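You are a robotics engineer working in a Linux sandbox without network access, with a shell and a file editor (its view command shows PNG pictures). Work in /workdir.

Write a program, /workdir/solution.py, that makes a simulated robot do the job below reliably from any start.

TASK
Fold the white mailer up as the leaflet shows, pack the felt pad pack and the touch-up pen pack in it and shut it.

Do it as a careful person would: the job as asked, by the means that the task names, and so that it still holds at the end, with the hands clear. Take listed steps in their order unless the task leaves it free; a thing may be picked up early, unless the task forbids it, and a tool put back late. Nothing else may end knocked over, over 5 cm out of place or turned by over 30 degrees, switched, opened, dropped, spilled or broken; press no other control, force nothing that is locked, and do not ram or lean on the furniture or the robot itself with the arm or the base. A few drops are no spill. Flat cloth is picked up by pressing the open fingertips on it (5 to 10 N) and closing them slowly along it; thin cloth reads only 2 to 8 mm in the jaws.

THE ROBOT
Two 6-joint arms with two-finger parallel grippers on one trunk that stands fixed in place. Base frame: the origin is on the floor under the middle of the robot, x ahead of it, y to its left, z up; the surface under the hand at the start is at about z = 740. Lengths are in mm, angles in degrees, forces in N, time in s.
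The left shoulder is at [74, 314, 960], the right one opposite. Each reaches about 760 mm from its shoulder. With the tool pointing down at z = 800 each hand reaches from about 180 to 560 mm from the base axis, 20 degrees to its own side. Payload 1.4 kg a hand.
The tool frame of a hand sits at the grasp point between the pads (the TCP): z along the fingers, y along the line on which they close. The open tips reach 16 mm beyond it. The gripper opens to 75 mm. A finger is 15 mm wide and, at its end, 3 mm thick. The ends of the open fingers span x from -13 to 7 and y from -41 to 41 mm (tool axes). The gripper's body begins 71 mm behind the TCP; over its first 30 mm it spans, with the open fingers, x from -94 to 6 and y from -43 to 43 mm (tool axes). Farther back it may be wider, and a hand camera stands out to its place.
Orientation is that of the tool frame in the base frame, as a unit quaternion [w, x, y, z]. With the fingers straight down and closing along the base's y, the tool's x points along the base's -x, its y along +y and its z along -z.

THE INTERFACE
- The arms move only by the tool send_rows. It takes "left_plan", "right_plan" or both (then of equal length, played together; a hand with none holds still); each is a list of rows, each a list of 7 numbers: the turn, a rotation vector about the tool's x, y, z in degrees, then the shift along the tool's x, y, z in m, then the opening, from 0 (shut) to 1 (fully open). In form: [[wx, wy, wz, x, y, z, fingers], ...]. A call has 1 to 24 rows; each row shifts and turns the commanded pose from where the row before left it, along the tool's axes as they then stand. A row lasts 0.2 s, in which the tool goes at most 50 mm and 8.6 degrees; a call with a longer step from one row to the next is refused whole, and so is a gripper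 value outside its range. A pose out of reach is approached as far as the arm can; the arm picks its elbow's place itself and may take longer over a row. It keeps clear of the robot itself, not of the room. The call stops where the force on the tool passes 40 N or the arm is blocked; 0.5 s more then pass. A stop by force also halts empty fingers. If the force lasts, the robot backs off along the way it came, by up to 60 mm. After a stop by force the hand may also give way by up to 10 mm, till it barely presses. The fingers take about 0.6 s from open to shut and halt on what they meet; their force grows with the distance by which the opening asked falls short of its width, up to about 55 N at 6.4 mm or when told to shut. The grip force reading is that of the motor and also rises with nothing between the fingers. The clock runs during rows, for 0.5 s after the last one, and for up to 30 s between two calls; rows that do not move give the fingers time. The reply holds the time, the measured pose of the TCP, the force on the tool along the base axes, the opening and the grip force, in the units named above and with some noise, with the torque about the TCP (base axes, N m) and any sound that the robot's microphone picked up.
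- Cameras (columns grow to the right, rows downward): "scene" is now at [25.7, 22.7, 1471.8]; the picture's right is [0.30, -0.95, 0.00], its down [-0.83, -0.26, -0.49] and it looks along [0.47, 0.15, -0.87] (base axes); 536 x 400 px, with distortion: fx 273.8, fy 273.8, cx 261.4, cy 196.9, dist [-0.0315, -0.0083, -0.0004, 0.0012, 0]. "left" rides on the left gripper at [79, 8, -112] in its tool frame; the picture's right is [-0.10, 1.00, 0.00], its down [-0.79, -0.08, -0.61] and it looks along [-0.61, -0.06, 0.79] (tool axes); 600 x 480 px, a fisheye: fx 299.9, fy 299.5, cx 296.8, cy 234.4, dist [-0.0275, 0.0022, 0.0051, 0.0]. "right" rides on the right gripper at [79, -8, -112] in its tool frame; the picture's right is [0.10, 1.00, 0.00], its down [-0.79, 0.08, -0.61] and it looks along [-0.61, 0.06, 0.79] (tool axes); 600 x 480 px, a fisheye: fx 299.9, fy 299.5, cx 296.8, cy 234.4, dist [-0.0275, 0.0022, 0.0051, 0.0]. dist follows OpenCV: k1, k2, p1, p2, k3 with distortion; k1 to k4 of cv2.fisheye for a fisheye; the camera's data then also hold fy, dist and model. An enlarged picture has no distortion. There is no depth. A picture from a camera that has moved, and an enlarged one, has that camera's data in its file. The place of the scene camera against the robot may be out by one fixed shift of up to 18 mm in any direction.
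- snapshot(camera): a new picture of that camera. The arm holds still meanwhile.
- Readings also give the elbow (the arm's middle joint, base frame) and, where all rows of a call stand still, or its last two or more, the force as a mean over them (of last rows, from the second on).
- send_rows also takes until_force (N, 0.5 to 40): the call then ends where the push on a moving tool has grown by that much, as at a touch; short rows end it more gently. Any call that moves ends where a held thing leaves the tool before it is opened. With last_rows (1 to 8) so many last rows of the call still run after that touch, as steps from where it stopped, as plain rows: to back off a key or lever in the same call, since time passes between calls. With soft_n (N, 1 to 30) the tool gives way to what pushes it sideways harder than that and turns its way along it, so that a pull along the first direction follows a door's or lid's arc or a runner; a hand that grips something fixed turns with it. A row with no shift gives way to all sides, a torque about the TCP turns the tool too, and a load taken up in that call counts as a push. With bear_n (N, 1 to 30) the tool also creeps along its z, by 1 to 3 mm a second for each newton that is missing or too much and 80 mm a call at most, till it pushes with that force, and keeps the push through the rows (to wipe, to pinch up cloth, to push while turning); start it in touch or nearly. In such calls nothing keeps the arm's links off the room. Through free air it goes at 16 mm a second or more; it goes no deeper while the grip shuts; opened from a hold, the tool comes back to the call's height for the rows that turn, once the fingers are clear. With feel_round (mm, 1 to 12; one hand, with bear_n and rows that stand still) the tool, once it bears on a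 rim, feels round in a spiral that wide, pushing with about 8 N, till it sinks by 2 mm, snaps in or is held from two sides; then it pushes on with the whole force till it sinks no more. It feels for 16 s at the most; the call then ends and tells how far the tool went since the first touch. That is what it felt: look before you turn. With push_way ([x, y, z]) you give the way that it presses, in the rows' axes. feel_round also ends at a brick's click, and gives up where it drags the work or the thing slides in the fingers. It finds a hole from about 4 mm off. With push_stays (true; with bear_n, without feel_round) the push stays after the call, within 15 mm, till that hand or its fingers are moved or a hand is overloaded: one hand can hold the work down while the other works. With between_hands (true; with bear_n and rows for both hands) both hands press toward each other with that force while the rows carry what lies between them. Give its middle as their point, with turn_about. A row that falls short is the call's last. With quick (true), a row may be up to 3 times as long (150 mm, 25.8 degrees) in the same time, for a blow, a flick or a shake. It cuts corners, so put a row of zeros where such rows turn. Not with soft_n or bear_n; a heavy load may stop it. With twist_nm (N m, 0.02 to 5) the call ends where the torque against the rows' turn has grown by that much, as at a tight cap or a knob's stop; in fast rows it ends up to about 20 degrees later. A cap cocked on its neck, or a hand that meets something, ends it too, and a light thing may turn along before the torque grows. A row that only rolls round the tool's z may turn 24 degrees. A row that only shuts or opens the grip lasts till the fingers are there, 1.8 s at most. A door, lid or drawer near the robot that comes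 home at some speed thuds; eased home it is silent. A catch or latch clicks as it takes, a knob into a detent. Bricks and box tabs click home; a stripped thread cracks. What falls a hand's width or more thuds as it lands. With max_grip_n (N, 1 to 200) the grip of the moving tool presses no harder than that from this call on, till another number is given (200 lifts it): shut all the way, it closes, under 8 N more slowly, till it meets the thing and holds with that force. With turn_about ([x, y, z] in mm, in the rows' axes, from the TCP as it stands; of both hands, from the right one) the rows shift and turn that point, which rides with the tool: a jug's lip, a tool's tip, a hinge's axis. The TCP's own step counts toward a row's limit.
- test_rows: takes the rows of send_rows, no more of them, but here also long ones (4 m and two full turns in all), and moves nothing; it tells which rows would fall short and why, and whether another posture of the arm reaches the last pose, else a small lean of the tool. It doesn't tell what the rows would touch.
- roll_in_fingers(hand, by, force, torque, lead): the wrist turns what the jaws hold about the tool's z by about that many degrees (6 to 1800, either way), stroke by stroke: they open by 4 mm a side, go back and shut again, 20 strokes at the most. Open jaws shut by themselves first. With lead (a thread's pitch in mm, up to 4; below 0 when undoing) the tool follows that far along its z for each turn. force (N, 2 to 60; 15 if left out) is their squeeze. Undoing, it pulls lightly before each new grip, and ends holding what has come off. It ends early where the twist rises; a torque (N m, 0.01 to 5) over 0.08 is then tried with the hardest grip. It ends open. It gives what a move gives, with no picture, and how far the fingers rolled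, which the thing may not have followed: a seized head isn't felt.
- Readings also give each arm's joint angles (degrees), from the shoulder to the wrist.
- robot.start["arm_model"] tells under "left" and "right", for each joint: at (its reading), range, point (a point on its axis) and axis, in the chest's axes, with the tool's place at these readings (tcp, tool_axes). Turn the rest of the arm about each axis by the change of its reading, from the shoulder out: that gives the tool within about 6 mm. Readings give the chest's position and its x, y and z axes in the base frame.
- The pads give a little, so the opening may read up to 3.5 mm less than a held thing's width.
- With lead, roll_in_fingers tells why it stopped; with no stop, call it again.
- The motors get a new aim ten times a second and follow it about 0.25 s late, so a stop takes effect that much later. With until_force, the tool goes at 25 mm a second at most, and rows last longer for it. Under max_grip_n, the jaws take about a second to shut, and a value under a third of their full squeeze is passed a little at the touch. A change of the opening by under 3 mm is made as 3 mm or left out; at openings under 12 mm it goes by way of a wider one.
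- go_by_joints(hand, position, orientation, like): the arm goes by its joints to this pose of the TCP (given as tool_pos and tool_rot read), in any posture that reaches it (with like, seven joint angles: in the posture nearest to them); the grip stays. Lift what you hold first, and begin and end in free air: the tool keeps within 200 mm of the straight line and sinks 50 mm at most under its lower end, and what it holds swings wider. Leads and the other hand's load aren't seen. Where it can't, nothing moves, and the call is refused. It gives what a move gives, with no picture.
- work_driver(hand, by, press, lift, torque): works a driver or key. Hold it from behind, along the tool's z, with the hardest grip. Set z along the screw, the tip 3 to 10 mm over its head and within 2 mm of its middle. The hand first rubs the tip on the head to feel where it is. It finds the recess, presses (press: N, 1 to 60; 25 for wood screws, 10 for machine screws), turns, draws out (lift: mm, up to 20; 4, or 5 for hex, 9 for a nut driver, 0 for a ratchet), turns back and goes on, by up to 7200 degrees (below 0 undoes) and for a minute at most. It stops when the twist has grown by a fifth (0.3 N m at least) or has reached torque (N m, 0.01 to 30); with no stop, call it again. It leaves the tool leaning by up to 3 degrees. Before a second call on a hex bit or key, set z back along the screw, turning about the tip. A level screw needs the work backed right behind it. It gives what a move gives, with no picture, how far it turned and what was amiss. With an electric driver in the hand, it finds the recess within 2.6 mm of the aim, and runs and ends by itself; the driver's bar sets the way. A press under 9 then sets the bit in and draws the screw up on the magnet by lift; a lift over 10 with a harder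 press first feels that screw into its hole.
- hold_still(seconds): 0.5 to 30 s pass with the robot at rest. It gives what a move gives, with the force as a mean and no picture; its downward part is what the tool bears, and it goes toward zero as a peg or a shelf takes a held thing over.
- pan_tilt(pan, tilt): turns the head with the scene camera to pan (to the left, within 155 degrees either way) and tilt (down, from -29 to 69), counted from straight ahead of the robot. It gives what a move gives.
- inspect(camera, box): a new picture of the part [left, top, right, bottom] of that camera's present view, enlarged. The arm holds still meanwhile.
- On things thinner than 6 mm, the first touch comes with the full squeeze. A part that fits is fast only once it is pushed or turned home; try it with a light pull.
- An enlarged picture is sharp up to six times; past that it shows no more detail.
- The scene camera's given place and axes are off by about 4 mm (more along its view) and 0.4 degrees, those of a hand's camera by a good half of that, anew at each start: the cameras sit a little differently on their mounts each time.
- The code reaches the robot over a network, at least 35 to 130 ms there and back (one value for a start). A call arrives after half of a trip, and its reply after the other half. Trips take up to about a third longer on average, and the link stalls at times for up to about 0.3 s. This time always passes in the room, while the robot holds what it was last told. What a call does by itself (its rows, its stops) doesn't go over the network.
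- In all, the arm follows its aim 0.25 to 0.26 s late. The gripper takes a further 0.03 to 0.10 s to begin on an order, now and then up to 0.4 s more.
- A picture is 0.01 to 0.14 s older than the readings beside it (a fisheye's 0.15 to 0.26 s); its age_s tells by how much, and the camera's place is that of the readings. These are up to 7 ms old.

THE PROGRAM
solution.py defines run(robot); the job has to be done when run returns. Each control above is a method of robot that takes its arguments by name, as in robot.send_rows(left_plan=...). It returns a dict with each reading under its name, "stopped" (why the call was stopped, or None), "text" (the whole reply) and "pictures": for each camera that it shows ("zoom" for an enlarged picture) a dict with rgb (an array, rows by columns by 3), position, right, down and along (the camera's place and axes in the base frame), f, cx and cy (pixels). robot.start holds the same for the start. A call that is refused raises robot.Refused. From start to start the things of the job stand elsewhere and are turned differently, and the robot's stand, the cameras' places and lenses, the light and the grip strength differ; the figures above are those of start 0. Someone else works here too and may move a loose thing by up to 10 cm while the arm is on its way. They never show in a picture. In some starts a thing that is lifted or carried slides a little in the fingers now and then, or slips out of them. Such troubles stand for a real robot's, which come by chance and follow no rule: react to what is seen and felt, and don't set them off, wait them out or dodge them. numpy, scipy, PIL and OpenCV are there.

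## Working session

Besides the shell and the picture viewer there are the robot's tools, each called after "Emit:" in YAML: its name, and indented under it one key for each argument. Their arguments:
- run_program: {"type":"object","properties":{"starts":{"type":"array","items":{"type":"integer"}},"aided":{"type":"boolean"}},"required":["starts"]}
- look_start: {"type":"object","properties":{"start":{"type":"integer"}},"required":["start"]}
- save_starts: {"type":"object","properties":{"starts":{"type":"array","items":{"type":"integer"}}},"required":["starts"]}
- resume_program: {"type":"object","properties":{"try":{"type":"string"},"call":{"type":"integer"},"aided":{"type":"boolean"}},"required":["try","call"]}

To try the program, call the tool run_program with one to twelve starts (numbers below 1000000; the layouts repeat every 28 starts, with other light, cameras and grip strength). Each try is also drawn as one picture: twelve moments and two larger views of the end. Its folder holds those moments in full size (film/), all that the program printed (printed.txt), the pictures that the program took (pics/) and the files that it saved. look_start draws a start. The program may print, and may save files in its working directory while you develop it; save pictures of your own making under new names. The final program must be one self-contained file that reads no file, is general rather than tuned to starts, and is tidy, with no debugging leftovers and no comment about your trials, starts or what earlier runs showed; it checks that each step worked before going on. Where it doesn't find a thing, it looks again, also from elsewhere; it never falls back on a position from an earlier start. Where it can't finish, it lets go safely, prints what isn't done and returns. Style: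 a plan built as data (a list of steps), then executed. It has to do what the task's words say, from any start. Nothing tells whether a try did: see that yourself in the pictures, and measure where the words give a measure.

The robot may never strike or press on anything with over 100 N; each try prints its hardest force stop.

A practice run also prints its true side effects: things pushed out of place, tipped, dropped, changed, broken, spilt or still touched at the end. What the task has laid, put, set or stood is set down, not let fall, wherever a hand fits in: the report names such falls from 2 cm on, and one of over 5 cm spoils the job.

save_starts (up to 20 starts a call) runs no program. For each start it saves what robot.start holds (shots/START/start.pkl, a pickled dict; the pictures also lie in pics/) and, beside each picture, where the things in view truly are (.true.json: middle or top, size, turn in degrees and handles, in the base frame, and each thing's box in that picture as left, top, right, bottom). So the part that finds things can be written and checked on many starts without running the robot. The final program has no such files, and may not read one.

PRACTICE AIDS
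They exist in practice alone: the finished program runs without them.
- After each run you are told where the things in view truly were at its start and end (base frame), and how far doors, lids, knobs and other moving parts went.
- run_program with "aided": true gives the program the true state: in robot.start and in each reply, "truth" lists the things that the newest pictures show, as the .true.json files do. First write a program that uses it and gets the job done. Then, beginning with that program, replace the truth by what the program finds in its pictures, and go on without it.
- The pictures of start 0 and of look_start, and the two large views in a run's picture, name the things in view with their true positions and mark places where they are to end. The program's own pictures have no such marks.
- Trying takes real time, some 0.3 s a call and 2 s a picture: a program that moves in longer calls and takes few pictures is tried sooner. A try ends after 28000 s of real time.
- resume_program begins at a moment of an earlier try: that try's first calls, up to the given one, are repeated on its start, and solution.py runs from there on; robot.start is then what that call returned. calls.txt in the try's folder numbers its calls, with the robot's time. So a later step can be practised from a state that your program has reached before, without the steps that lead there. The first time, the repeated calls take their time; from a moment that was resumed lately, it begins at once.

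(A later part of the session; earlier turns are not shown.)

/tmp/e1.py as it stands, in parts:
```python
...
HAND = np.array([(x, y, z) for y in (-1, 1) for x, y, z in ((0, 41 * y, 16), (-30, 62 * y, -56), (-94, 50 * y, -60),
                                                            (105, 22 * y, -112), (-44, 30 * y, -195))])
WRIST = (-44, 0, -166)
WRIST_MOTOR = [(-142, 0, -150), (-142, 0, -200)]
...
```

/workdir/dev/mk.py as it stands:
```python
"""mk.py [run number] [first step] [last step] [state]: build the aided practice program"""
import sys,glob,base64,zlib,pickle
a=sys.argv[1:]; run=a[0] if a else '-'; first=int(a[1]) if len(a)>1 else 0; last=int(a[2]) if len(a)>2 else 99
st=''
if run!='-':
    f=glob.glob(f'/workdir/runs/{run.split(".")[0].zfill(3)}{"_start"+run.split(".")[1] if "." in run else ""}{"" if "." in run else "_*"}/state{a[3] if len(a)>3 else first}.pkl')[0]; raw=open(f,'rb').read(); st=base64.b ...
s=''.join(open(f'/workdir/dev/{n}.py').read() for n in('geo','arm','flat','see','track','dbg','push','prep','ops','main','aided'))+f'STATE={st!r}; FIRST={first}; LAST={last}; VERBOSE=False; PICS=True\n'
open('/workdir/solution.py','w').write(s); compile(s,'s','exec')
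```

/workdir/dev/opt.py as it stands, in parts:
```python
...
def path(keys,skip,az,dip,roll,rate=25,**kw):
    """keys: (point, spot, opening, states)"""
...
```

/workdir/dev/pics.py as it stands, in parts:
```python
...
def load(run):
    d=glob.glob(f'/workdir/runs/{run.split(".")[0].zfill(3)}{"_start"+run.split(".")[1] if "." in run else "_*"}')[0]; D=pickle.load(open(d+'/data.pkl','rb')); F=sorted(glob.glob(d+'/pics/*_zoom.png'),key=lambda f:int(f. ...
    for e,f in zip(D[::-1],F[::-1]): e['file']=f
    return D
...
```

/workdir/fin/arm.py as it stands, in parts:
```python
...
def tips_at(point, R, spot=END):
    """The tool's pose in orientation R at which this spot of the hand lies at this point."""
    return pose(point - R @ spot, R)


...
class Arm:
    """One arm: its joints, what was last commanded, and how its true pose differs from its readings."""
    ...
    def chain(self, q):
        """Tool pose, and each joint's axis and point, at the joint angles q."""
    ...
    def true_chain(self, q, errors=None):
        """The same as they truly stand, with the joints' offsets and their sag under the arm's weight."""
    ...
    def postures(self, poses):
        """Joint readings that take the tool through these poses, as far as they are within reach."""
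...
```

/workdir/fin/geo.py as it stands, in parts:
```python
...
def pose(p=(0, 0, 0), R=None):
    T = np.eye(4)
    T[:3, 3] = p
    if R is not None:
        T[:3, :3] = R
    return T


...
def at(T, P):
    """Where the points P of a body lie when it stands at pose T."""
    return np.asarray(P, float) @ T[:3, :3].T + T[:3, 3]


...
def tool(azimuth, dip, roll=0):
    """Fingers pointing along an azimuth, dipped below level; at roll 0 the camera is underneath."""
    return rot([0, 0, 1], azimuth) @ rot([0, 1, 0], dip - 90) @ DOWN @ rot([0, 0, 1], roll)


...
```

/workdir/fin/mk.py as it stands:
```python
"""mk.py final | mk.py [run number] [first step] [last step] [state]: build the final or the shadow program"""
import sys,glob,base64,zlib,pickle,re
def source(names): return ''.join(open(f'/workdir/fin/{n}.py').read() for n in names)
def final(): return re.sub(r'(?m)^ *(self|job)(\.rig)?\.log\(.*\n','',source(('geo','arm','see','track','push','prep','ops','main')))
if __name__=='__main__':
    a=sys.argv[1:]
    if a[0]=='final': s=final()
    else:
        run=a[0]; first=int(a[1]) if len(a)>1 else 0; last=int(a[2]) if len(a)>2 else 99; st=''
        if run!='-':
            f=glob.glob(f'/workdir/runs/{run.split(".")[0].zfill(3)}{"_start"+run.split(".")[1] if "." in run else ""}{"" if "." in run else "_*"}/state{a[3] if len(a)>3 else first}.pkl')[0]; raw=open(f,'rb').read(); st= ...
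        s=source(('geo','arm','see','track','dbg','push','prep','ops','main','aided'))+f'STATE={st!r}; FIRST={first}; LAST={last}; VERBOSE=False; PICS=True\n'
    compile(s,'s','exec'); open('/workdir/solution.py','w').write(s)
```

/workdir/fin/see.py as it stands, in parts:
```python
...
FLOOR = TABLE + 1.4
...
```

View /tmp/m.png

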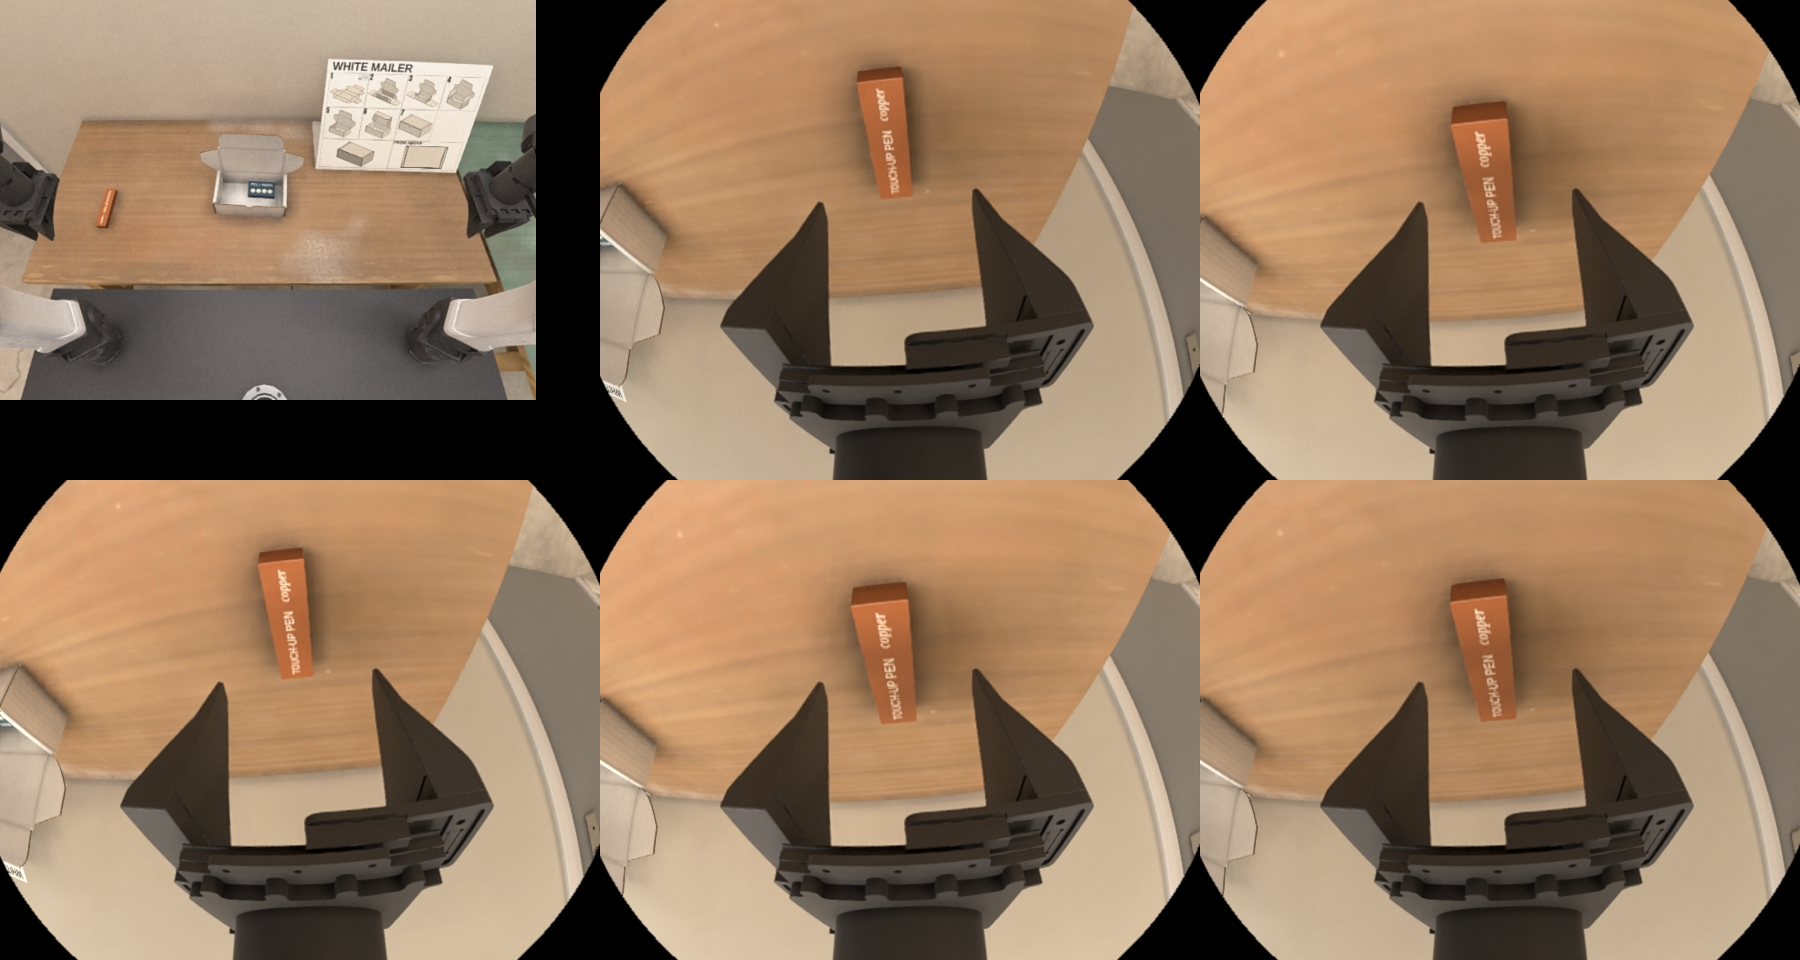

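```bash
cd /workdir; python - <<'E'
import json,glob
for r,fs in(('133_start72',['434_right','437_right','454_left','457_left','468_left','470_left','518_left','520_left']),):
    for f in fs:
        d=json.load(open(f'runs/{r}/pics/{f}.json')); print(f,d['position'],d['along'])
E
grep -h -A1 "still " runs/1[0-2]*/log.txt | grep -v "^--" | cut -c1-120 | grep gripped | sed 's/.*|//' | tr '\n' ' ' | cut -c1-3000; cat > solution.py <<'E'
def run(robot):
    print(robot.start['text'][:900])
E
sed -n 445,478p fin/ops.py
```

```text
434_right [270.3, -391.4, 913.7] [0.8465, 0.0411, -0.5308]
437_right [267.5, -393.5, 869.2] [0.8439, 0.0568, -0.5336]
454_left [265.5, 444.1, 917.8] [0.8493, -0.0774, -0.522]
457_left [265.8, 444.2, 873.8] [0.8492, -0.0779, -0.5223]
468_left [264.0, 442.7, 918.3] [0.8505, -0.0747, -0.5206]
470_left [265.5, 444.0, 872.5] [0.8498, -0.0747, -0.5218]
518_left [266.1, 443.7, 919.6] [0.8478, -0.0759, -0.5249]
520_left [267.2, 443.4, 875.0] [0.8475, -0.0763, -0.5254]
 l[-13 301   8]w27  r[-146 -469    7]w44  l[-45 389   8]w27  r[259 269   7]w44  l[-256 -149    7]w27  r[ -27 -408    2]w44  l[-83 384   6]w27  r[-120 -250    7]w44  l[277 281   7]w27  r[ -36 -419    6]w44  l[-44 391   8]w27  l[-11 338   7]w27  r[-149 -257    7]w44  l[  5 281   7]w27  r[ -39 -383   34]w75  r[  10 -344    7]w44  l[-63 394   7]w27  r[307 201   7]w44  l[-175 -183    6]w27  r[-177 -202    6]w44  l[187 257   7]w27  r[ -18 -383    8]w44  l[-66 411  10]w27  r[307 201   7]w44  l[-174 -183    6]w27  r[ -21 -386    5]w44  r[308 200   7]w44  l[-173 -182    7]w27  r[-175 -206    7]w44  l[185 257  34]w75  r[ -38 -404    7]w44  l[-13 447   6]w27  r[  40 -310    6]w44  l[ 29 227   7]w27  r[ -31 -404    9]w44  l[-72 410   4]w27  r[307 200   7]w44  l[-177 -184    6]w27  r[ -18 -399    7]w44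  l[-20 411   6]w27  l[ -8 199  34]w75  l[ -7 198  34]w75  l[ -8 197  33]w75  l[ -8 199  32]w75  l[ -6 199  31]w75  l[ -7 199  31]w75  l[-10 182   7]w27  l[ 238 -272    8]w27  r[428 115   7]w44  l[-237 -150    6]w28  r[ -44 -397    6]w44  l[-65 413   5]w27 
    # ---- the packs
    def pack_in(self, name, arm):
        """Set a pack on the floor of the tray, clear of where the wings and the tuck will come down."""
        (x, y, z, offset, lean), width = BERTHS[name], PACKS[name][1]

        def over(x, y, z, lean=lean, opening=0):
            return self.way(arm, [x, y, z], rot(Y, -lean) @ tool(-90, 70), (0, -opening / 2, TIP))[0]

        def ways(pack):
            for grasp in grasps(pack, 70, offset):
                end = beside[:3, 3] * (X + Y) + grasp[:3, 3] * Z
                for extra in (0, -360 * arm.side):
                    yield carried(grasp, end, gap(grasp, beside)[1][2] + extra, 9)
        beside = over(-15, 215, 22, 0)
        self.leave_holds()
        self.clear_view()
        if self.tries:
            self.see_packs()
        if name in self.packed:
            return
        way = self.take(arm, name, ways)
        self.carry(arm, name, *[raised(T, 18) for T in way])
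        self.carry(arm, name, over(-15, 215, 86, 4), over(-12, y + 10, 86, 6), over(x / 2 - 8, y, 58, lean / 2 + 3),
                   over(x - 3, y, 38))
        self.log('in')
        self.carry(arm, name, over(x - 2, y, z + 9), over(x, y, z), speed=4)
        self.log('set', True)
        self.set_grip(arm, width + 7)
        if name == 'felt pad pack':
            # The pack has tipped flat: the front fingertip slides it to the back wall, to make room for the other.
            self.go(arm, *[(over(x, y - offset, 12, 19, opening), opening)
                           for x, opening in ((-9, 50), (10, 35), (2, 35))], speed=5)
            self.log('shove', True)
        self.go(arm, over(x - lean / 4, y, 42), speed=8, max_grip_n=200)
```

Emit:
resume_program:
  try: "133_start68"
  call: 64

```text
start 68: the program ran to its end; ended at 92 s after 0 calls; force stops 0; side effects: none; picture: runs/134_start68/film.png
truly, at the start (base frame, mm): white mailer middle [414.0, 41.0, 741.0], turned -110.0 degrees; felt pad pack middle [382.0, -352.0, 748.0], turned -107.0 degrees; white mailer inside top [417.0, 39.0, 743.0], turned -110.0 degrees; touch-up pen pack middle [535.0, 360.0, 748.0], turned 144.0 degrees; white mailer right front ear middle [301.0, -38.0, 741.0], turned to -0.0 degrees (shut 90.0, open 0.0); white mailer right inner wall middle [350.0, -134.0, 741.0], turned to -0.0 degrees (shut 90.0, open 0.0); white mailer right wall top middle [361.0, -105.0, 741.0], turned to -0.0 degrees (shut 90.0, open 0.0); white mailer right outer wall middle [372.0, -74.0, 741.0], turned to -0.0 degrees (shut 90.0, open 0.0); white mailer front wall middle [338.0, 68.0, 741.0], turned to 0.0 degrees (shut 90.0, open 0.0); white mailer right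 back ear middle [449.0, -92.0, 741.0], turned to 0.0 degrees (shut 90.0, open 0.0); white mailer back wall middle [489.0, 13.0, 741.0], turned to -0.0 degrees (shut 90.0, open 0.0); white mailer right lid wing middle [528.0, -111.0, 741.0], turned to 0.0 degrees (shut 90.0, open 0.0); white mailer left front ear middle [378.0, 174.0, 741.0], turned to -0.0 degrees (shut 90.0, open 0.0); white mailer lid middle [563.0, -14.0, 741.0], turned to -0.0 degrees (shut 90.0, open 0.0); white mailer left outer wall middle [456.0, 156.0, 741.0], turned to -0.0 degrees (shut 90.0, open 0.0); white mailer left inner wall middle [478.0, 216.0, 741.0], turned to -0.0 degrees (shut 90.0, open 0.0)
truly, at the end (base frame, mm): white mailer middle [414.0, 41.0, 741.0], turned -110.0 degrees; felt pad pack middle [373.0, -385.0, 748.0], turned 180.0 degrees; white mailer inside top [417.0, 39.0, 743.0], turned -110.0 degrees; touch-up pen pack middle [378.0, 425.0, 748.0], turned 178.0 degrees; white mailer right inner wall middle [350.0, -134.0, 741.0], turned to -0.0 degrees (shut 90.0, open 0.0); white mailer left front ear middle [378.0, 174.0, 741.0], turned to -0.0 degrees (shut 90.0, open 0.0); white mailer right wall top middle [361.0, -105.0, 741.0], turned to -0.0 degrees (shut 90.0, open 0.0); white mailer left inner wall middle [478.0, 216.0, 741.0], turned to -0.0 degrees (shut 90.0, open 0.0); white mailer left wall top middle [467.0, 186.0, 741.0], turned to -0.0 degrees (shut 90.0, open 0.0); white mailer right outer wall middle [372.0, -74.0, 741.0], turned to -0.0 degrees (shut 90.0, open 0.0); white mailer right front ear middle [301.0, -38.0, 741.0], turned to -0.0 degrees (shut 90.0, open 0.0); white mailer left outer wall middle [456.0, 156.0, 741.0], turned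 to -0.0 degrees (shut 90.0, open 0.0); white mailer right back ear middle [449.0, -92.0, 741.0], turned to 0.0 degrees (shut 90.0, open 0.0); white mailer front wall middle [338.0, 68.0, 741.0], turned to 0.0 degrees (shut 90.0, open 0.0); white mailer left back ear middle [527.0, 119.0, 741.0], turned to 0.0 degrees (shut 90.0, open 0.0); white mailer right lid wing middle [528.0, -111.0, 741.0], turned to 0.0 degrees (shut 90.0, open 0.0)
truly, parts that move: white mailer right front ear turns from 90 (shut) to 0 (open) degrees: -0 at the start, -0 to -0 on the way, -0 at the end; white mailer right inner wall turns from 90 (shut) to 0 (open) degrees: -0 at the start, -0 to -0 on the way, -0 at the end; white mailer right wall top turns from 90 (shut) to 0 (open) degrees: -0 at the start, -0 to -0 on the way, -0 at the end; white mailer right outer wall turns from 90 (shut) to 0 (open) degrees: -0 at the start, -0 to -0 on the way, -0 at the end; white mailer front wall turns from 90 (shut) to 0 (open) degrees: 0 at the start, 0 to 0 on the way, 0 at the end; white mailer right back ear turns from 90 (shut) to 0 (open) degrees: 0 at the start, 0 to 0 on the way, 0 at the end; white mailer back wall turns from 90 (shut) to 0 (open) degrees: -0 at the start, -0 to -0 on the way, -0 at the end; white mailer right lid wing turns from 90 (shut) to 0 (open) degrees: 0 at the start, 0 to 0 on the way, 0 at the end
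time: 91.7
left_tool_pos: [388.5, 238.1, 809.8]
left_tool_rot: [0.028, -0.096, 0.881, -0.463]
left_force: [-1.5, -0.7, 1.9]
left_moment: [0.03, 0.03, 0.02]
left_gripper_width: 48.2
left_grasp_force: 0.0
left_joint angles: [-13.1, 40.6, 0.0, 110.0, 34.4, 35.0, -3.2]
left_elbow: [247.0, 344.1, 1161.0]
right_tool_pos: [292.2, -140.5, 804.1]
right_tool_rot: [0.108, 0.066, 0.889, 0.44]
right_force: [-0.6, 0.7, 2.5]
right_moment: [-0.01, 0.02, 0.01]
right_gripper_width: 65.0
right_grasp_force: 0.0
right_joint angles: [5.5, 19.7, 0.0, 153.1, -21.5, 42.1, 26.8]
right_elbow: [169.1, -290.1, 1208.9]
right hand out of reach, approached as far as the arm can: row 18 (row 18: the arm would meet the robot's body; short by 6.0 mm and 1.0 degrees)
left joints allow a turn about the tool's z of: [120.0, -120.0]
right joints allow a turn about the tool's z of: [90.0, -160.0]
chest position: [-0.1, -0.1, 9
```

```bash
cd /workdir; cat fin/push.py; grep -h -B1 -A1 "robot's" runs/*/log.txt | cut -c1-210 | tail -50; python - <<'E'
import pickle,glob
s=pickle.load(open(glob.glob('/workdir/shots/*/start.pkl')[0],'rb'))
m=s['arm_model']['right']; print(m['range'],m['point'],m['at'],m['tcp'])
E
```

```text
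# ---------------------------------------------------------------- pushing the flat blank about
# The middle of the blank's weight, and how far that spreads. Places in the table's plane are complex numbers.
HUB, GYRATION = 38., 130.
OUTLINE = EDGE_POINT[::6] @ [1, 1j, 0] - HUB
# Places on the cut edges with room for a fingertip, and the way in which it pushes there.
RIMS, PUSHES = np.array([(x - HUB + side * y * 1j, u + side * v * 1j) for side in (1, -1) for x, y, u, v in (
    (47.5, 185, -1, 0), (-47.5, 185, 1, 0), (30, 213, 0, -1), (-25, 213, 0, -1), (-77, 136.6, 0, -1),
    (77, 136.6, 0, -1), (-109.4, 72, 1, 0), (-109.4, 30, 1, 0), (169, 130.3, 0, -1), (193, 106, -.94, -.33),
    (144, 124, .55, -.83), (228, 77, 0, -1), (259.8, 35, -1, 0))]).T
GRID = np.stack(np.broadcast_arrays(*np.ogrid[0:900:5, -600:600:5], TABLE), -1)


def off_leaflet(leaflet, points):
    """The least distance of these points from the leaflet, which leans back from its near left corner."""
    x, y, z = np.moveaxis(np.asarray(points), -1, 0)
    if leaflet is None:
        return np.full(x.shape[:-1], np.inf)
    ahead, beside = leaflet[0] + .5 * (z - TABLE) - x, y - leaflet[1]
    return np.where((ahead > 0) & (beside > 0), np.hypot(ahead, beside), np.maximum(ahead, beside)).min(-1)


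def off_packs(packs, points):
    """The least distance of these points from the packs, as seen from above."""
    return np.min([(np.abs(at(inv(T), points)[..., :2]) - PACKS[name][:2] / 2).max(-1).min(-1)
                   for name, T in packs.items()], axis=0)


def cells(places):
    """The indices of these places in GRID."""
    return np.clip(places.real / 5 + .5, 0, 179).astype(int), np.clip(places.imag / 5 + 120.5, 0, 239).astype(int)


def in_plane(blank):
    """Where the blank's hub is, and its turn."""
    return at(blank, HUB * X) @ [1, 1j, 0], blank[:3, 0] @ [1, 1j, 0]


def two_finger_moves():
    """For two places on the edge, the slides and turns that pushes there bring about without any friction."""
    twists = unit(np.c_[PUSHES.real, PUSHES.imag, (RIMS.conj() * PUSHES).imag / GYRATION])
    for i, j in itertools.permutations(range(len(RIMS)), 2):
        line = (RIMS[j] - RIMS[i]) / abs(RIMS[j] - RIMS[i])
        jammed = min((line / PUSHES[i]).real, -(line / PUSHES[j]).real) > .65 or twists[i] @ twists[j] < -.8
        for share in () if jammed else (.08, .25, .42, .58, .75, .92):
            yield (i, j), unit(share * twists[i] + (1 - share) * twists[j])


class Pusher:
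    """Plans strokes in which a flat-lying fingertip of each hand pushes the blank by its edges."""
    STEP, STEPS = 8., 18
    # In the tool frame: where the flat-lying hand comes too low to pass over a pack.
    BELLY = np.array([(0, 0, 16), (-15, 0, -25), (0, 0, -65), (-60, 0, -65), *[(x, 0, -105) for x in (0, -45, -90)]])

    def __init__(self, arms, edge, leaflet, packs):
        self.arms, self.edge, self.leaflet, self.packs = arms, edge, leaflet, packs
        self.pairs, twists = map(np.array, zip(*two_finger_moves()))
        self.turns = np.exp(1j * np.outer(twists[:, 2] * self.STEP / GYRATION, np.arange(self.STEPS + 1)))
        slides = (twists @ [self.STEP, self.STEP * 1j, 0])[:, None] * (self.turns[:, 1:] + self.turns[:, :-1]) / 2
        self.hubs = np.c_[np.zeros(len(slides)), slides.cumsum(1)]
        self.used = np.zeros((len(RIMS),) * 2)
        self.tools = {arm: np.array([tool(-azimuth * arm.side, 33, -90 * arm.side) for azimuth in (40, 60, 80, 100)])
                      for arm in arms}
        self.charts = {arm: np.array([self.chart(arm, R) for R in self.tools[arm]]) for arm in arms}
        points = GRID[..., None, :]
        self.free = np.min([off_leaflet(leaflet, points), off_packs(packs, points), GRID[..., 0] - 65], axis=0)

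    def chart(self, arm, R):
        """Where on the table the fingertip can lie in this orientation."""
        hand, belly = (GRID[..., None, :] + (part - END) @ R.T for part in (np.r_[HAND, WRIST_MOTOR], self.BELLY))
        x, y, _ = np.moveaxis(GRID + R @ [-44, 0, -182] - arm.points[0], -1, 0)
        reach, swing = np.hypot(x, y), arm.side * wrap(np.degrees(np.arctan2(R[1, 2], R[0, 2]) - np.arctan2(y, x)))
        return ((reach > 250) & (reach < np.interp(swing, [-120, -60, -20], [455, 530, 555])) & (swing > -120)
                & (swing < 25) & (GRID[..., 0] > self.edge + 8) & (hand[..., 0].min(-1) > 168)
                & (off_leaflet(self.leaflet, hand) > 20) & (off_packs(self.packs, belly) > 24))

    def room(self, hubs, turns):
        """How far the blank in these poses is from the leaflet, the packs, the robot and the table's edge."""
        outlines = np.asarray(hubs)[..., None] + np.multiply.outer(turns, OUTLINE)
        return np.minimum(self.free[cells(outlines)].min(-1), np.real(hubs) - self.edge - 60)

    def follow(self, arm, hubs, turns, rims):
        """For each route of the blank: the hand's best orientation, its fingertip's places, and which it can take.
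        The first place is where the fingertip is set down."""
        ways, tools = turns * PUSHES[rims, None], self.tools[arm]
        slant = ways / np.exp(1j * np.arctan2(tools[:, 1, 2], tools[:, 0, 2]))[:, None, None]
        tips = hubs + turns * RIMS[rims, None] - ways * (6 * np.abs(slant.imag) + .5 * slant.real)
        tips = np.concatenate([(tips - 12 * ways)[..., :1], tips], -1)
        free = self.charts[arm][(np.arange(len(tools))[:, None, None], *cells(tips))]
        free[..., 1:] &= slant.real > -.2
        best = free.cumprod(-1).sum(-1).argmax(0), np.arange(len(rims))
        return tools[best[0]], tips[best], free[best]

    def strokes(self, hub, yaw, enough):
        """The moves that can be made from this pose: their pairs of places, the blank's poses along them,
        how many steps each can have, and each hand's orientation and places."""
        left, right = (self.follow(arm, hub, np.array([[yaw]]), np.arange(len(RIMS)))[2].all(1) for arm in self.arms)
        usable = left[self.pairs[:, 0]] & right[self.pairs[:, 1]]
        pairs, hubs, turns = self.pairs[usable], hub + yaw * self.hubs[usable], yaw * self.turns[usable]
        hands = left, right = [self.follow(arm, hubs, turns, rims) for arm, rims in zip(self.arms, pairs.T)]
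        free = left[2] & right[2] & (left[1].imag > right[1].imag + 50)
        free[:, 1:] &= self.room(hubs, turns) > enough
        return pairs, hubs, turns, free.cumprod(1).sum(1) - 2, hands

    def plan(self, blank, goal, margin):
        """Each hand's poses for the first of the fewest strokes that lead the blank to the goal.
        A blank that lies far off is hard to reach, so that counts as a longer way. Places at which the fingers
        have pushed before count as dearer, so a stroke that fails is not repeated."""
        start, (goal_hub, goal_turn) = in_plane(blank), in_plane(goal)
        enough = min(margin, self.room(*start) - 3, self.room(goal_hub, goal_turn) - 3)
        queue, seen, best, count = [(0, 0, 0, start, None)], set(), (np.inf, None), itertools.count(1)
        for _ in range(400):
            if not queue or best[0] <= 6:
                break
            _, _, cost, here, first = heapq.heappop(queue)
            pairs, hubs, turns, steps, hands = self.strokes(*here, enough)
            moves, lengths = np.nonzero(np.arange(self.STEPS) < steps[:, None])
            hubs, turns = hubs[moves, lengths + 1] - goal_hub, turns[moves, lengths + 1]
            offs = np.c_[hubs.real, hubs.imag, np.angle(turns / goal_turn) * GYRATION]
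            rests = np.linalg.norm(offs * [1, 1, 1.3], axis=1) + 2 * np.maximum(offs[:, 0] - 30, 0)
            costs = cost + 1 + lengths / 30 + (0 if first else .6 * self.used[tuple(pairs[moves].T)])
            order = np.argsort(costs + rests / 40)
            bins = (offs / 14).round() @ [1, 1e3, 1e6]
            for k in order[np.sort(np.unique(bins[order], return_index=True)[1])]:
                stroke = first or (pairs[moves[k]], hands, moves[k], lengths[k] + 3)
                if rests[k] < best[0] > 6:
                    best = rests[k], stroke
                if bins[k] not in seen:
                    seen.add(bins[k])
                    there = hubs[k] + goal_hub, turns[k]
                    heapq.heappush(queue, (costs[k] + rests[k] / 40, next(count), costs[k], there, stroke))
        if best[1] is None:
            raise Trouble('the mailer lies out of reach')
        pair, hands, move, length = best[1]
        self.used[tuple(pair)] += 1
        return {arm: [tips_at([tip.real, tip.imag, FLOOR + 1], tools[move]) for tip in tips[move, :length]]
                for arm, (tools, tips, _) in zip(self.arms, hands)}
--
  611 ease: back=90 lid=42 @427,89,741 | l[-60  20  67]w61
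    614 {'left hand out of reach, approached as far as the arm can': "row 7 (row 7: the arm would meet the robot's body; short by 23.0 mm and 3.0 degr"} None
  look [413.7  96. ] 21.6 front=90 back=91 lid=42 tuck=61 lfe=90 lbe=90 lw=96 lo=90 lt=82 li=97 rfe=90 rbe=90 rw=94 ro=90 rt=80 ri=99
--
  look [420.6  26.2] 19.2 front=84 back=83 lfe=-5 lbe=-9 rfe=-5 rbe=-9
    326 {'left hand out of reach, approached as far as the arm can': "row 4 (row 4: the arm would meet the robot's body; short by 9.0 mm and 1.0 degre"} None
    327 {'left hand out of reach, approached as far as the arm can': "row 1 (row 1: the arm would meet the robot's body; short by 10.0 mm and 0.0 degr"} None
  327 at:  | l[-112  201   82]w0
    328 {'left hand out of reach, approached as far as the arm can': "row 1 (row 1: the arm would meet the robot's body; short by 7.0 mm and 0.0 degre"} None
    329 {'left hand out of reach, approached as far as the arm can': "row 1 (row 1: the arm would meet the robot's body; short by 48.0 mm and 6.0 degr"} None
  330 ear:  | l[-111  200   81]w0
    332 {'left hand out of reach, approached as far as the arm can': "row 1 (row 1: the arm would meet the robot's body; short by 11.0 mm and 2.0 degr"} None
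    333 {'left hand out of reach, approached as far as the arm can': "row 1 (row 1: the arm would meet the robot's body; short by 48.0 mm and 6.0 degr"} None
  333 off:  | l[-111  200   81]w0
--
== 11 fold_ear ('left', 'front') call 338 try 1
    339 {'left hand out of reach, approached as far as the arm can': "row 5 (row 5: the arm would meet the robot's body; short by 7.0 mm and 1.0 degre"} None
    340 {'left hand out of reach, approached as far as the arm can': "row 1 (row 1: the arm would meet the robot's body; short by 10.0 mm and 0.0 degr"} None
  340 at:  | l[-110  199   81]w0
    341 {'left hand out of reach, approached as far as the arm can': "row 1 (row 1: the arm would meet the robot's body; short by 8.0 mm and 0.0 degre"} None
    342 {'left hand out of reach, approached as far as the arm can': "row 1 (row 1: the arm would meet the robot's body; short by 50.0 mm and 6.0 degr"} None
  343 ear:  | l[-110  199   81]w0
    345 {'left hand out of reach, approached as far as the arm can': "row 1 (row 1: the arm would meet the robot's body; short by 9.0 mm and 2.0 degre"} None
    346 {'left hand out of reach, approached as far as the arm can': "row 1 (row 1: the arm would meet the robot's body; short by 50.0 mm and 6.0 degr"} None
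  346 off: y20 | l[-110  200   81]w0
--
== 11 fold_ear ('left', 'front') call 351 try 2
    352 {'left hand out of reach, approached as far as the arm can': "row 5 (row 5: the arm would meet the robot's body; short by 11.0 mm and 1.0 degr"} None
    353 {'left hand out of reach, approached as far as the arm can': "row 1 (row 1: the arm would meet the robot's body; short by 11.0 mm and 0.0 degr"} None
  353 at:  | l[-110  201   82]w0
    354 {'left hand out of reach, approached as far as the arm can': "row 1 (row 1: the arm would meet the robot's body; short by 7.0 mm and 0.0 degre"} None
    355 {'left hand out of reach, approached as far as the arm can': "row 1 (row 1: the arm would meet the robot's body; short by 48.0 mm and 6.0 degr"} None
  356 ear:  | l[-110  201   81]w0
    358 {'left hand out of reach, approached as far as the arm can': "row 1 (row 1: the arm would meet the robot's body; short by 9.0 mm and 3.0 degre"} None
    359 {'left hand out of reach, approached as far as the arm can': "row 1 (row 1: the arm would meet the robot's body; short by 52.0 mm and 6.0 degr"} None
  359 off:  | l[-110  201   80]w0
--
  sight right True [-0.2  0.2 -0.2] [ 0.  -0.1 -0. ]
    654 {'right hand out of reach, approached as far as the arm can': "row 2 (row 2: the arm would meet the robot's body; short by 3.0 mm and 0.0 degre"} None
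  654 stroke 4 of 4: @426,11,742 y-1 | l[-110  112    0]w0 r[-131    1   -1]w0
--
== square the front wall try 0 (16) call 856
    860 {'left hand out of reach, approached as far as the arm can': "row 11 (row 11: the arm would meet the robot's body; short by 16.0 mm and 5.0 de"} None
    861 {'left hand out of reach, approached as far as the arm can': "row 1 (row 1: the arm would meet the robot's body; short by 8.0 mm and 1.0 degre"} None
  862 trouble row 1 (row 1: the arm would meet the robot's body; short by 8.0 mm and 1.0 degrees): @410,20,741 | l[-83 101  91]w34
  867 look [398.3  18.1] 0.1 q0.91 front=70 back=69 lid=-2
== square the front wall try 1 (16) call 867
    868 {'left hand out of reach, approached as far as the arm can': "row 11 (row 11: the arm would meet the robot's body; short by 13.0 mm and 4.0 de"} None
  870 pinched: back=69 lfe=91 @410,19,742 y1 | l[-36  87  40]w2
[[-148.0, 173.0], [-88.0, 118.0], [0.0, 0.0], [2.0, 175.0], [-88.0, 88.0], [2.0, 178.0], [-118.0, 118.0]] [[60.0, -300.0, -40.9], [79.1, -294.0, 0.0], [79.1, -294.0, 0.0], [145.4, -273.4, 254.7], [385.4, -198.8, 233.1], [423.3, -187.0, 159.3], [385.7, -198.6, 123.8]] [17.27, 15.25, 0.0, 93.42, 71.14, 89.78, 17.18] [342.0, -198.0, -7.3]
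```

```bash
cd /workdir; cat fin/probe.py fin/t.py | head -30; cat > fin/t.py <<'E'
import sys; sys.path.insert(0,'/workdir/fin')
from mk import final
exec(final())
np.set_printoptions(precision=0,suppress=True)
T=pose([292.2,-140.5,804.1],Rotation.from_quat([0.066,0.889,0.44,0.108]).as_matrix())
print(np.round(T[:3,:3],2).tolist()); print(at(T,np.r_[HAND,WRIST_MOTOR,[WRIST]]))
E
cd fin; python t.py
```

```text
def run(robot):
    r=robot.inspect(camera='scene',box=[200,130,360,250]); robot.snapshot(camera='right')
    print(' '.join(f"{''.join(w[0] for w in t['name'].split()[2:])}={t['now']:.0f}" for t in r['truth'] if 'now' in t and abs(t['now'])>2),[(t['centre'],t['yaw']) for t in r['truth'] if t['name']=='white mailer'])
    s=robot.start; print({k:s[k] for k in s if k.startswith('right_') and k[6:] in('tool_pos','force','gripper_width','grasp_force') or k in('heard','stopped')})
import mk,pickle,numpy as np
exec(mk.final()); np.set_printoptions(precision=0,suppress=True,linewidth=190)
class Robot: start=pickle.load(open('/workdir/shots/6/start.pkl','rb'))
job=Bench(Robot)
for name,q,goal,job.leaflet in pickle.load(open('/tmp/bad.pkl','rb')):
    arm=job.rig.arms[name]; arm.goal_q=q; print(job.free_route(arm,goal))
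# random pairs of stroke poses
rng=np.random.default_rng(0); out=[]
for edge,leaf in((198,(532,-170)),(358,(655,-47)),(246,(487,-182))):
    job.leaflet=np.array(leaf,float); P=Pusher((job.left,job.right),edge,job.leaflet,{'pen pack':on_table(400,520,0,748)})
    for arm in(job.left,job.right):
        C=np.argwhere(P.charts[arm]); C=C[np.abs(C[:,2]*5-600-40)<330]
        for _ in range(60):
            A,B=[tips_at([i*5,j*5-600,FLOOR+51],P.tools[arm][k]) for k,i,j in C[rng.integers(len(C),size=2)]]
            q=[*arm.postures([A])]
            if not q: out.append(6); continue
            arm.goal_q=q[0]
            try: out.append(len(job.free_route(arm,B)))
            except Trouble as e: out.append(0 if 'free' in str(e) else 5)
print(np.bincount(out))
[[-0.97, 0.02, 0.25], [0.21, 0.6, 0.77], [-0.13, 0.8, -0.59]]
[[ 295. -153.  762.]
 [ 306. -227.  792.]
 [ 367. -237.  812.]
 [ 162. -218.  839.]
 [ 285. -318.  901.]
 [ 297. -103.  827.]
 [ 309. -152.  891.]
 [ 369. -176.  892.]
 [ 163. -191.  874.]
 [ 287. -282.  949.]
 [ 392. -286.  912.]
 [ 380. -324.  941.]
 [ 293. -277.  908.]]
```

```bash
cd /workdir; cat > fin/t.py <<'E'
import mk,pickle,glob,numpy as np
exec(mk.final()); np.set_printoptions(precision=0,suppress=True,linewidth=190)
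out=[]
for f in sorted(glob.glob('/workdir/runs/*/state4.pkl'))[-40:]:
    st=pickle.load(open(f,'rb'))
    for n,d in st['arms'].items():
        a=Arm.__new__(Arm); a.__dict__.update(d)
        if len(a.sightings)<4: continue
        q=[*a.postures([tips_at([300,a.side*130,FLOOR+50],tool(-75*a.side,33,-90*a.side))])]
        if q: out.append((at(a.true_chain(q[0])[0],HAND[3])-at(a.chain(q[0])[0],HAND[3]))[0])
print(np.sort(out))
E
cd fin; OMP_NUM_THREADS=1 python t.py; cat psim.py | cut -c1-200
```

```text
[-24. -23. -18. -17. -16. -16. -16. -14. -14. -14. -13. -13. -13. -13. -13. -13. -13. -13. -13. -13. -13.  -8.  -8.  -8.  -7.  -7.  -7.  -7.  -7.  -7.  -7.  -7.  -6.  -5.  -5.  -5.  -5.
  -5.  -4.  -4.  -3.  -3.  -2.  -2.  -2.  -1.  -0.   0.   1.   1.   1.   2.   2.   2.   3.   4.   5.   6.   6.   6.   6.   6.   7.   7.   9.   9.   9.  10.  10.  11.  11.  12.  15.  15.
  19.  19.  22.  23.  24.  31.]
"""psim.py first last [x:code]: the pusher against a quasi-static model of the blank"""
import sys,pickle,time,numpy as np,cv2
opt=lambda k,d:([v[2:] for v in sys.argv[1:] if v[:2]==k+':']+[d])[0]
import mk; src=mk.final()
for r in [v[2:] for v in sys.argv if v[:2]=='r:']:
    a,b=r.split('=>'); assert a in src,a; src=src.replace(a,b)
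exec(src)
np.set_printoptions(precision=0,suppress=True,linewidth=170)
LAY=[(430,108,20,310,643,-119),(536,90,-128,298,628,-191),(459,115,-117,244,589,-134),(493,-23,0,260,547,-257),(325,6,114,198,532,-170),(442,63,112,302,586,-191),(451,-29,6,302,640,-148),
(500,93,-148,310,658,-113),(369,-83,20,260,542,-209),(407,14,124,260,598,-134),(417,124,-113,198,544,-107),(437,23,26,242,595,-116),(402,39,-20,246,487,-182),(462,65,11,268,601,-77),(562,162,-143,358,
m=np.zeros((700,700),'u1')
for p in PANELS.values(): cv2.fillPoly(m,[((p[3]+300)[:,::-1]*16).round().astype('i4')],1,shift=4)
m=cv2.morphologyEx(m,cv2.MORPH_CLOSE,np.ones((5,5)))
SD=cv2.GaussianBlur(cv2.distanceTransform(1-m,2,5)-cv2.distanceTransform(m,2,5),(0,0),1); GX,GY=np.gradient(SD)
MU=float(opt('m',.25)); V=opt('v',0)
def simulate(B,paths,rng):
    P={a:np.array([at(T,END) for T in p])+[*rng.normal(0,1.5,2),0] for a,p in paths.items()}
    for a in P: P[a][1:]-=unit(P[a][-1]-P[a][-2]+1e-9)*1.5
    off=[a for a in P if SD[tuple(np.clip(at(inv(B),P[a][0])[:2]+300,0,699).astype(int))]<2]
    for k in range(1,len(next(iter(P.values())))):
        for t in np.arange(6):
            C=[]
            for a in P:
                if a in off: continue
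                p=at(inv(B),P[a][k-1]+(P[a][k]-P[a][k-1])*t/6); v=B[:3,:3].T@(P[a][k]-P[a][k-1])/6; i=tuple(np.clip(p[:2]+300,0,699).round().astype(int))
                n=-unit(np.array([GX[i],GY[i],1e-9])); d=SD[i]-4
                if d<-9: return B
                if d<3:
                    c=p+n*SD[i]-HUB*X; tt=np.cross(Z,n); J=[np.array([f[0],f[1],np.cross(c,f)[2]/GYRATION]) for f in(n,tt)]; C.append((J,v@n-d*(1 if d>0 else .5),v@tt,[0,0]))
            w=np.zeros(3)
            for _ in range(25 if C else 0):
                for J,vn,vt,l in C:
                    new=np.clip(l[0]+(vn-J[0]@w)/(J[0]@J[0]),0,30); w+=J[0]*(new-l[0]); l[0]=new
                    new=np.clip(l[1]+(vt-J[1]@w)/(J[1]@J[1]),-MU*l[0],MU*l[0]); w+=J[1]*(new-l[1]); l[1]=new
            B=B@pose(HUB*X)@on_table(*w[:2],np.degrees(w[2]/GYRATION),0)@pose(-HUB*X)
    return B
class Robot: start=pickle.load(open('/workdir/shots/6/start.pkl','rb'))
a=[int(v) for v in sys.argv[1:] if ':' not in v]; out=[]; LEN=[]; BAD=[]
for case in range(a[0],a[1]):
    rng=np.random.default_rng(case); x,y,yaw,edge,lx,ly=LAY[int(opt('l',case%15))]
    job=Bench(Robot); job.edge,job.leaflet=edge,np.array([lx,ly],float); job.true=on_table(x,y,yaw)
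    while case>=15:
        job.true=on_table(edge+rng.uniform(110,245),rng.uniform(-85,125),rng.uniform(-180,180))
        if opt('n',0): job.true=on_table(x+rng.uniform(-40,15),y+rng.uniform(-40,40),yaw+rng.uniform(-10,10))
        if off_leaflet(job.leaflet,at(job.true,EDGE_POINT))>25 and at(job.true,EDGE_POINT)[:,0].min()>edge-75: break
    job.choose_place(); job.place=eval(opt('p','job.place')); px,py=job.place[:2,3]; E=at(job.true,EDGE_POINT)[:,1]
    job.packs={'felt pad pack':on_table(max(px-20,edge+80),-max(405-py,min(-E.min()+110,510)),0,748),'pen pack':on_table(max(px-20,edge+80),max(py+405,min(E.max()+110,510)),0,748)}
    exec(opt('x','pass'))
    n=[0]; worst=[99]
    def find(): job.box=slid(job.true,[*rng.normal(0,.5,2),0])
    def shove(paths):
        n[0]+=1; job.true=simulate(job.true,paths,rng); worst[0]=min(worst[0],off_leaflet(job.leaflet,at(job.true,EDGE_POINT)))
        for arm,p in paths.items():
            for T in (*p[::3],raised(p[-1],60)) if opt('f',0) else (): arm.goal_q=arm.solve(T,arm.goal_q)[0]
        if V: print('  ',*[at(inv(job.box)@p[1],END)[:2] for p in paths.values()],len(paths[job.left])-2,'->',job.true[:2,3],round(heading(job.true)))
    def travel(goals):
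        if not opt('f',0): return
        for arm,T in goals.items():
            try: r=job.free_route(arm,T); LEN.append(len(r))
            except Trouble as e:
                LEN.append(0); BAD.append((arm.name,arm.goal_q,T,job.leaflet))
                if V: print('   ',e)
                r=[*arm.postures([T])] or [arm.goal_q]
            arm.goal_q=r[-1]
    for arm in(job.left,job.right): arm.goal_q=next(arm.postures([pose([250,arm.side*420,950],DOWN)]))
    job.find_blank,job.shove=find,shove; job.travel=travel; job.move=lambda *a,**k:0; job.sight=lambda a:True; t=time.time(); ok=''
    if V: print(job.true[:2,3],round(heading(job.true)),'place',job.place[:2,3],'edge',edge,'leaflet',job.leaflet)
    for job.tries in range(int(opt('t',1))):
        try: job.slide_blank(); break
        except Trouble as e: ok+='F'+str(e)[11:14]
    out.append(n[0]); print(f'{case}:{n[0]}{ok}'+(f'(leaf {worst[0]:.0f})' if worst[0]<10 else ''),end=' ',flush=True)
print('| mean %.1f'%np.mean(out))
if opt('f',0): print('routes',np.bincount(LEN)); pickle.dump(BAD,open('/tmp/bad.pkl','wb'))
```

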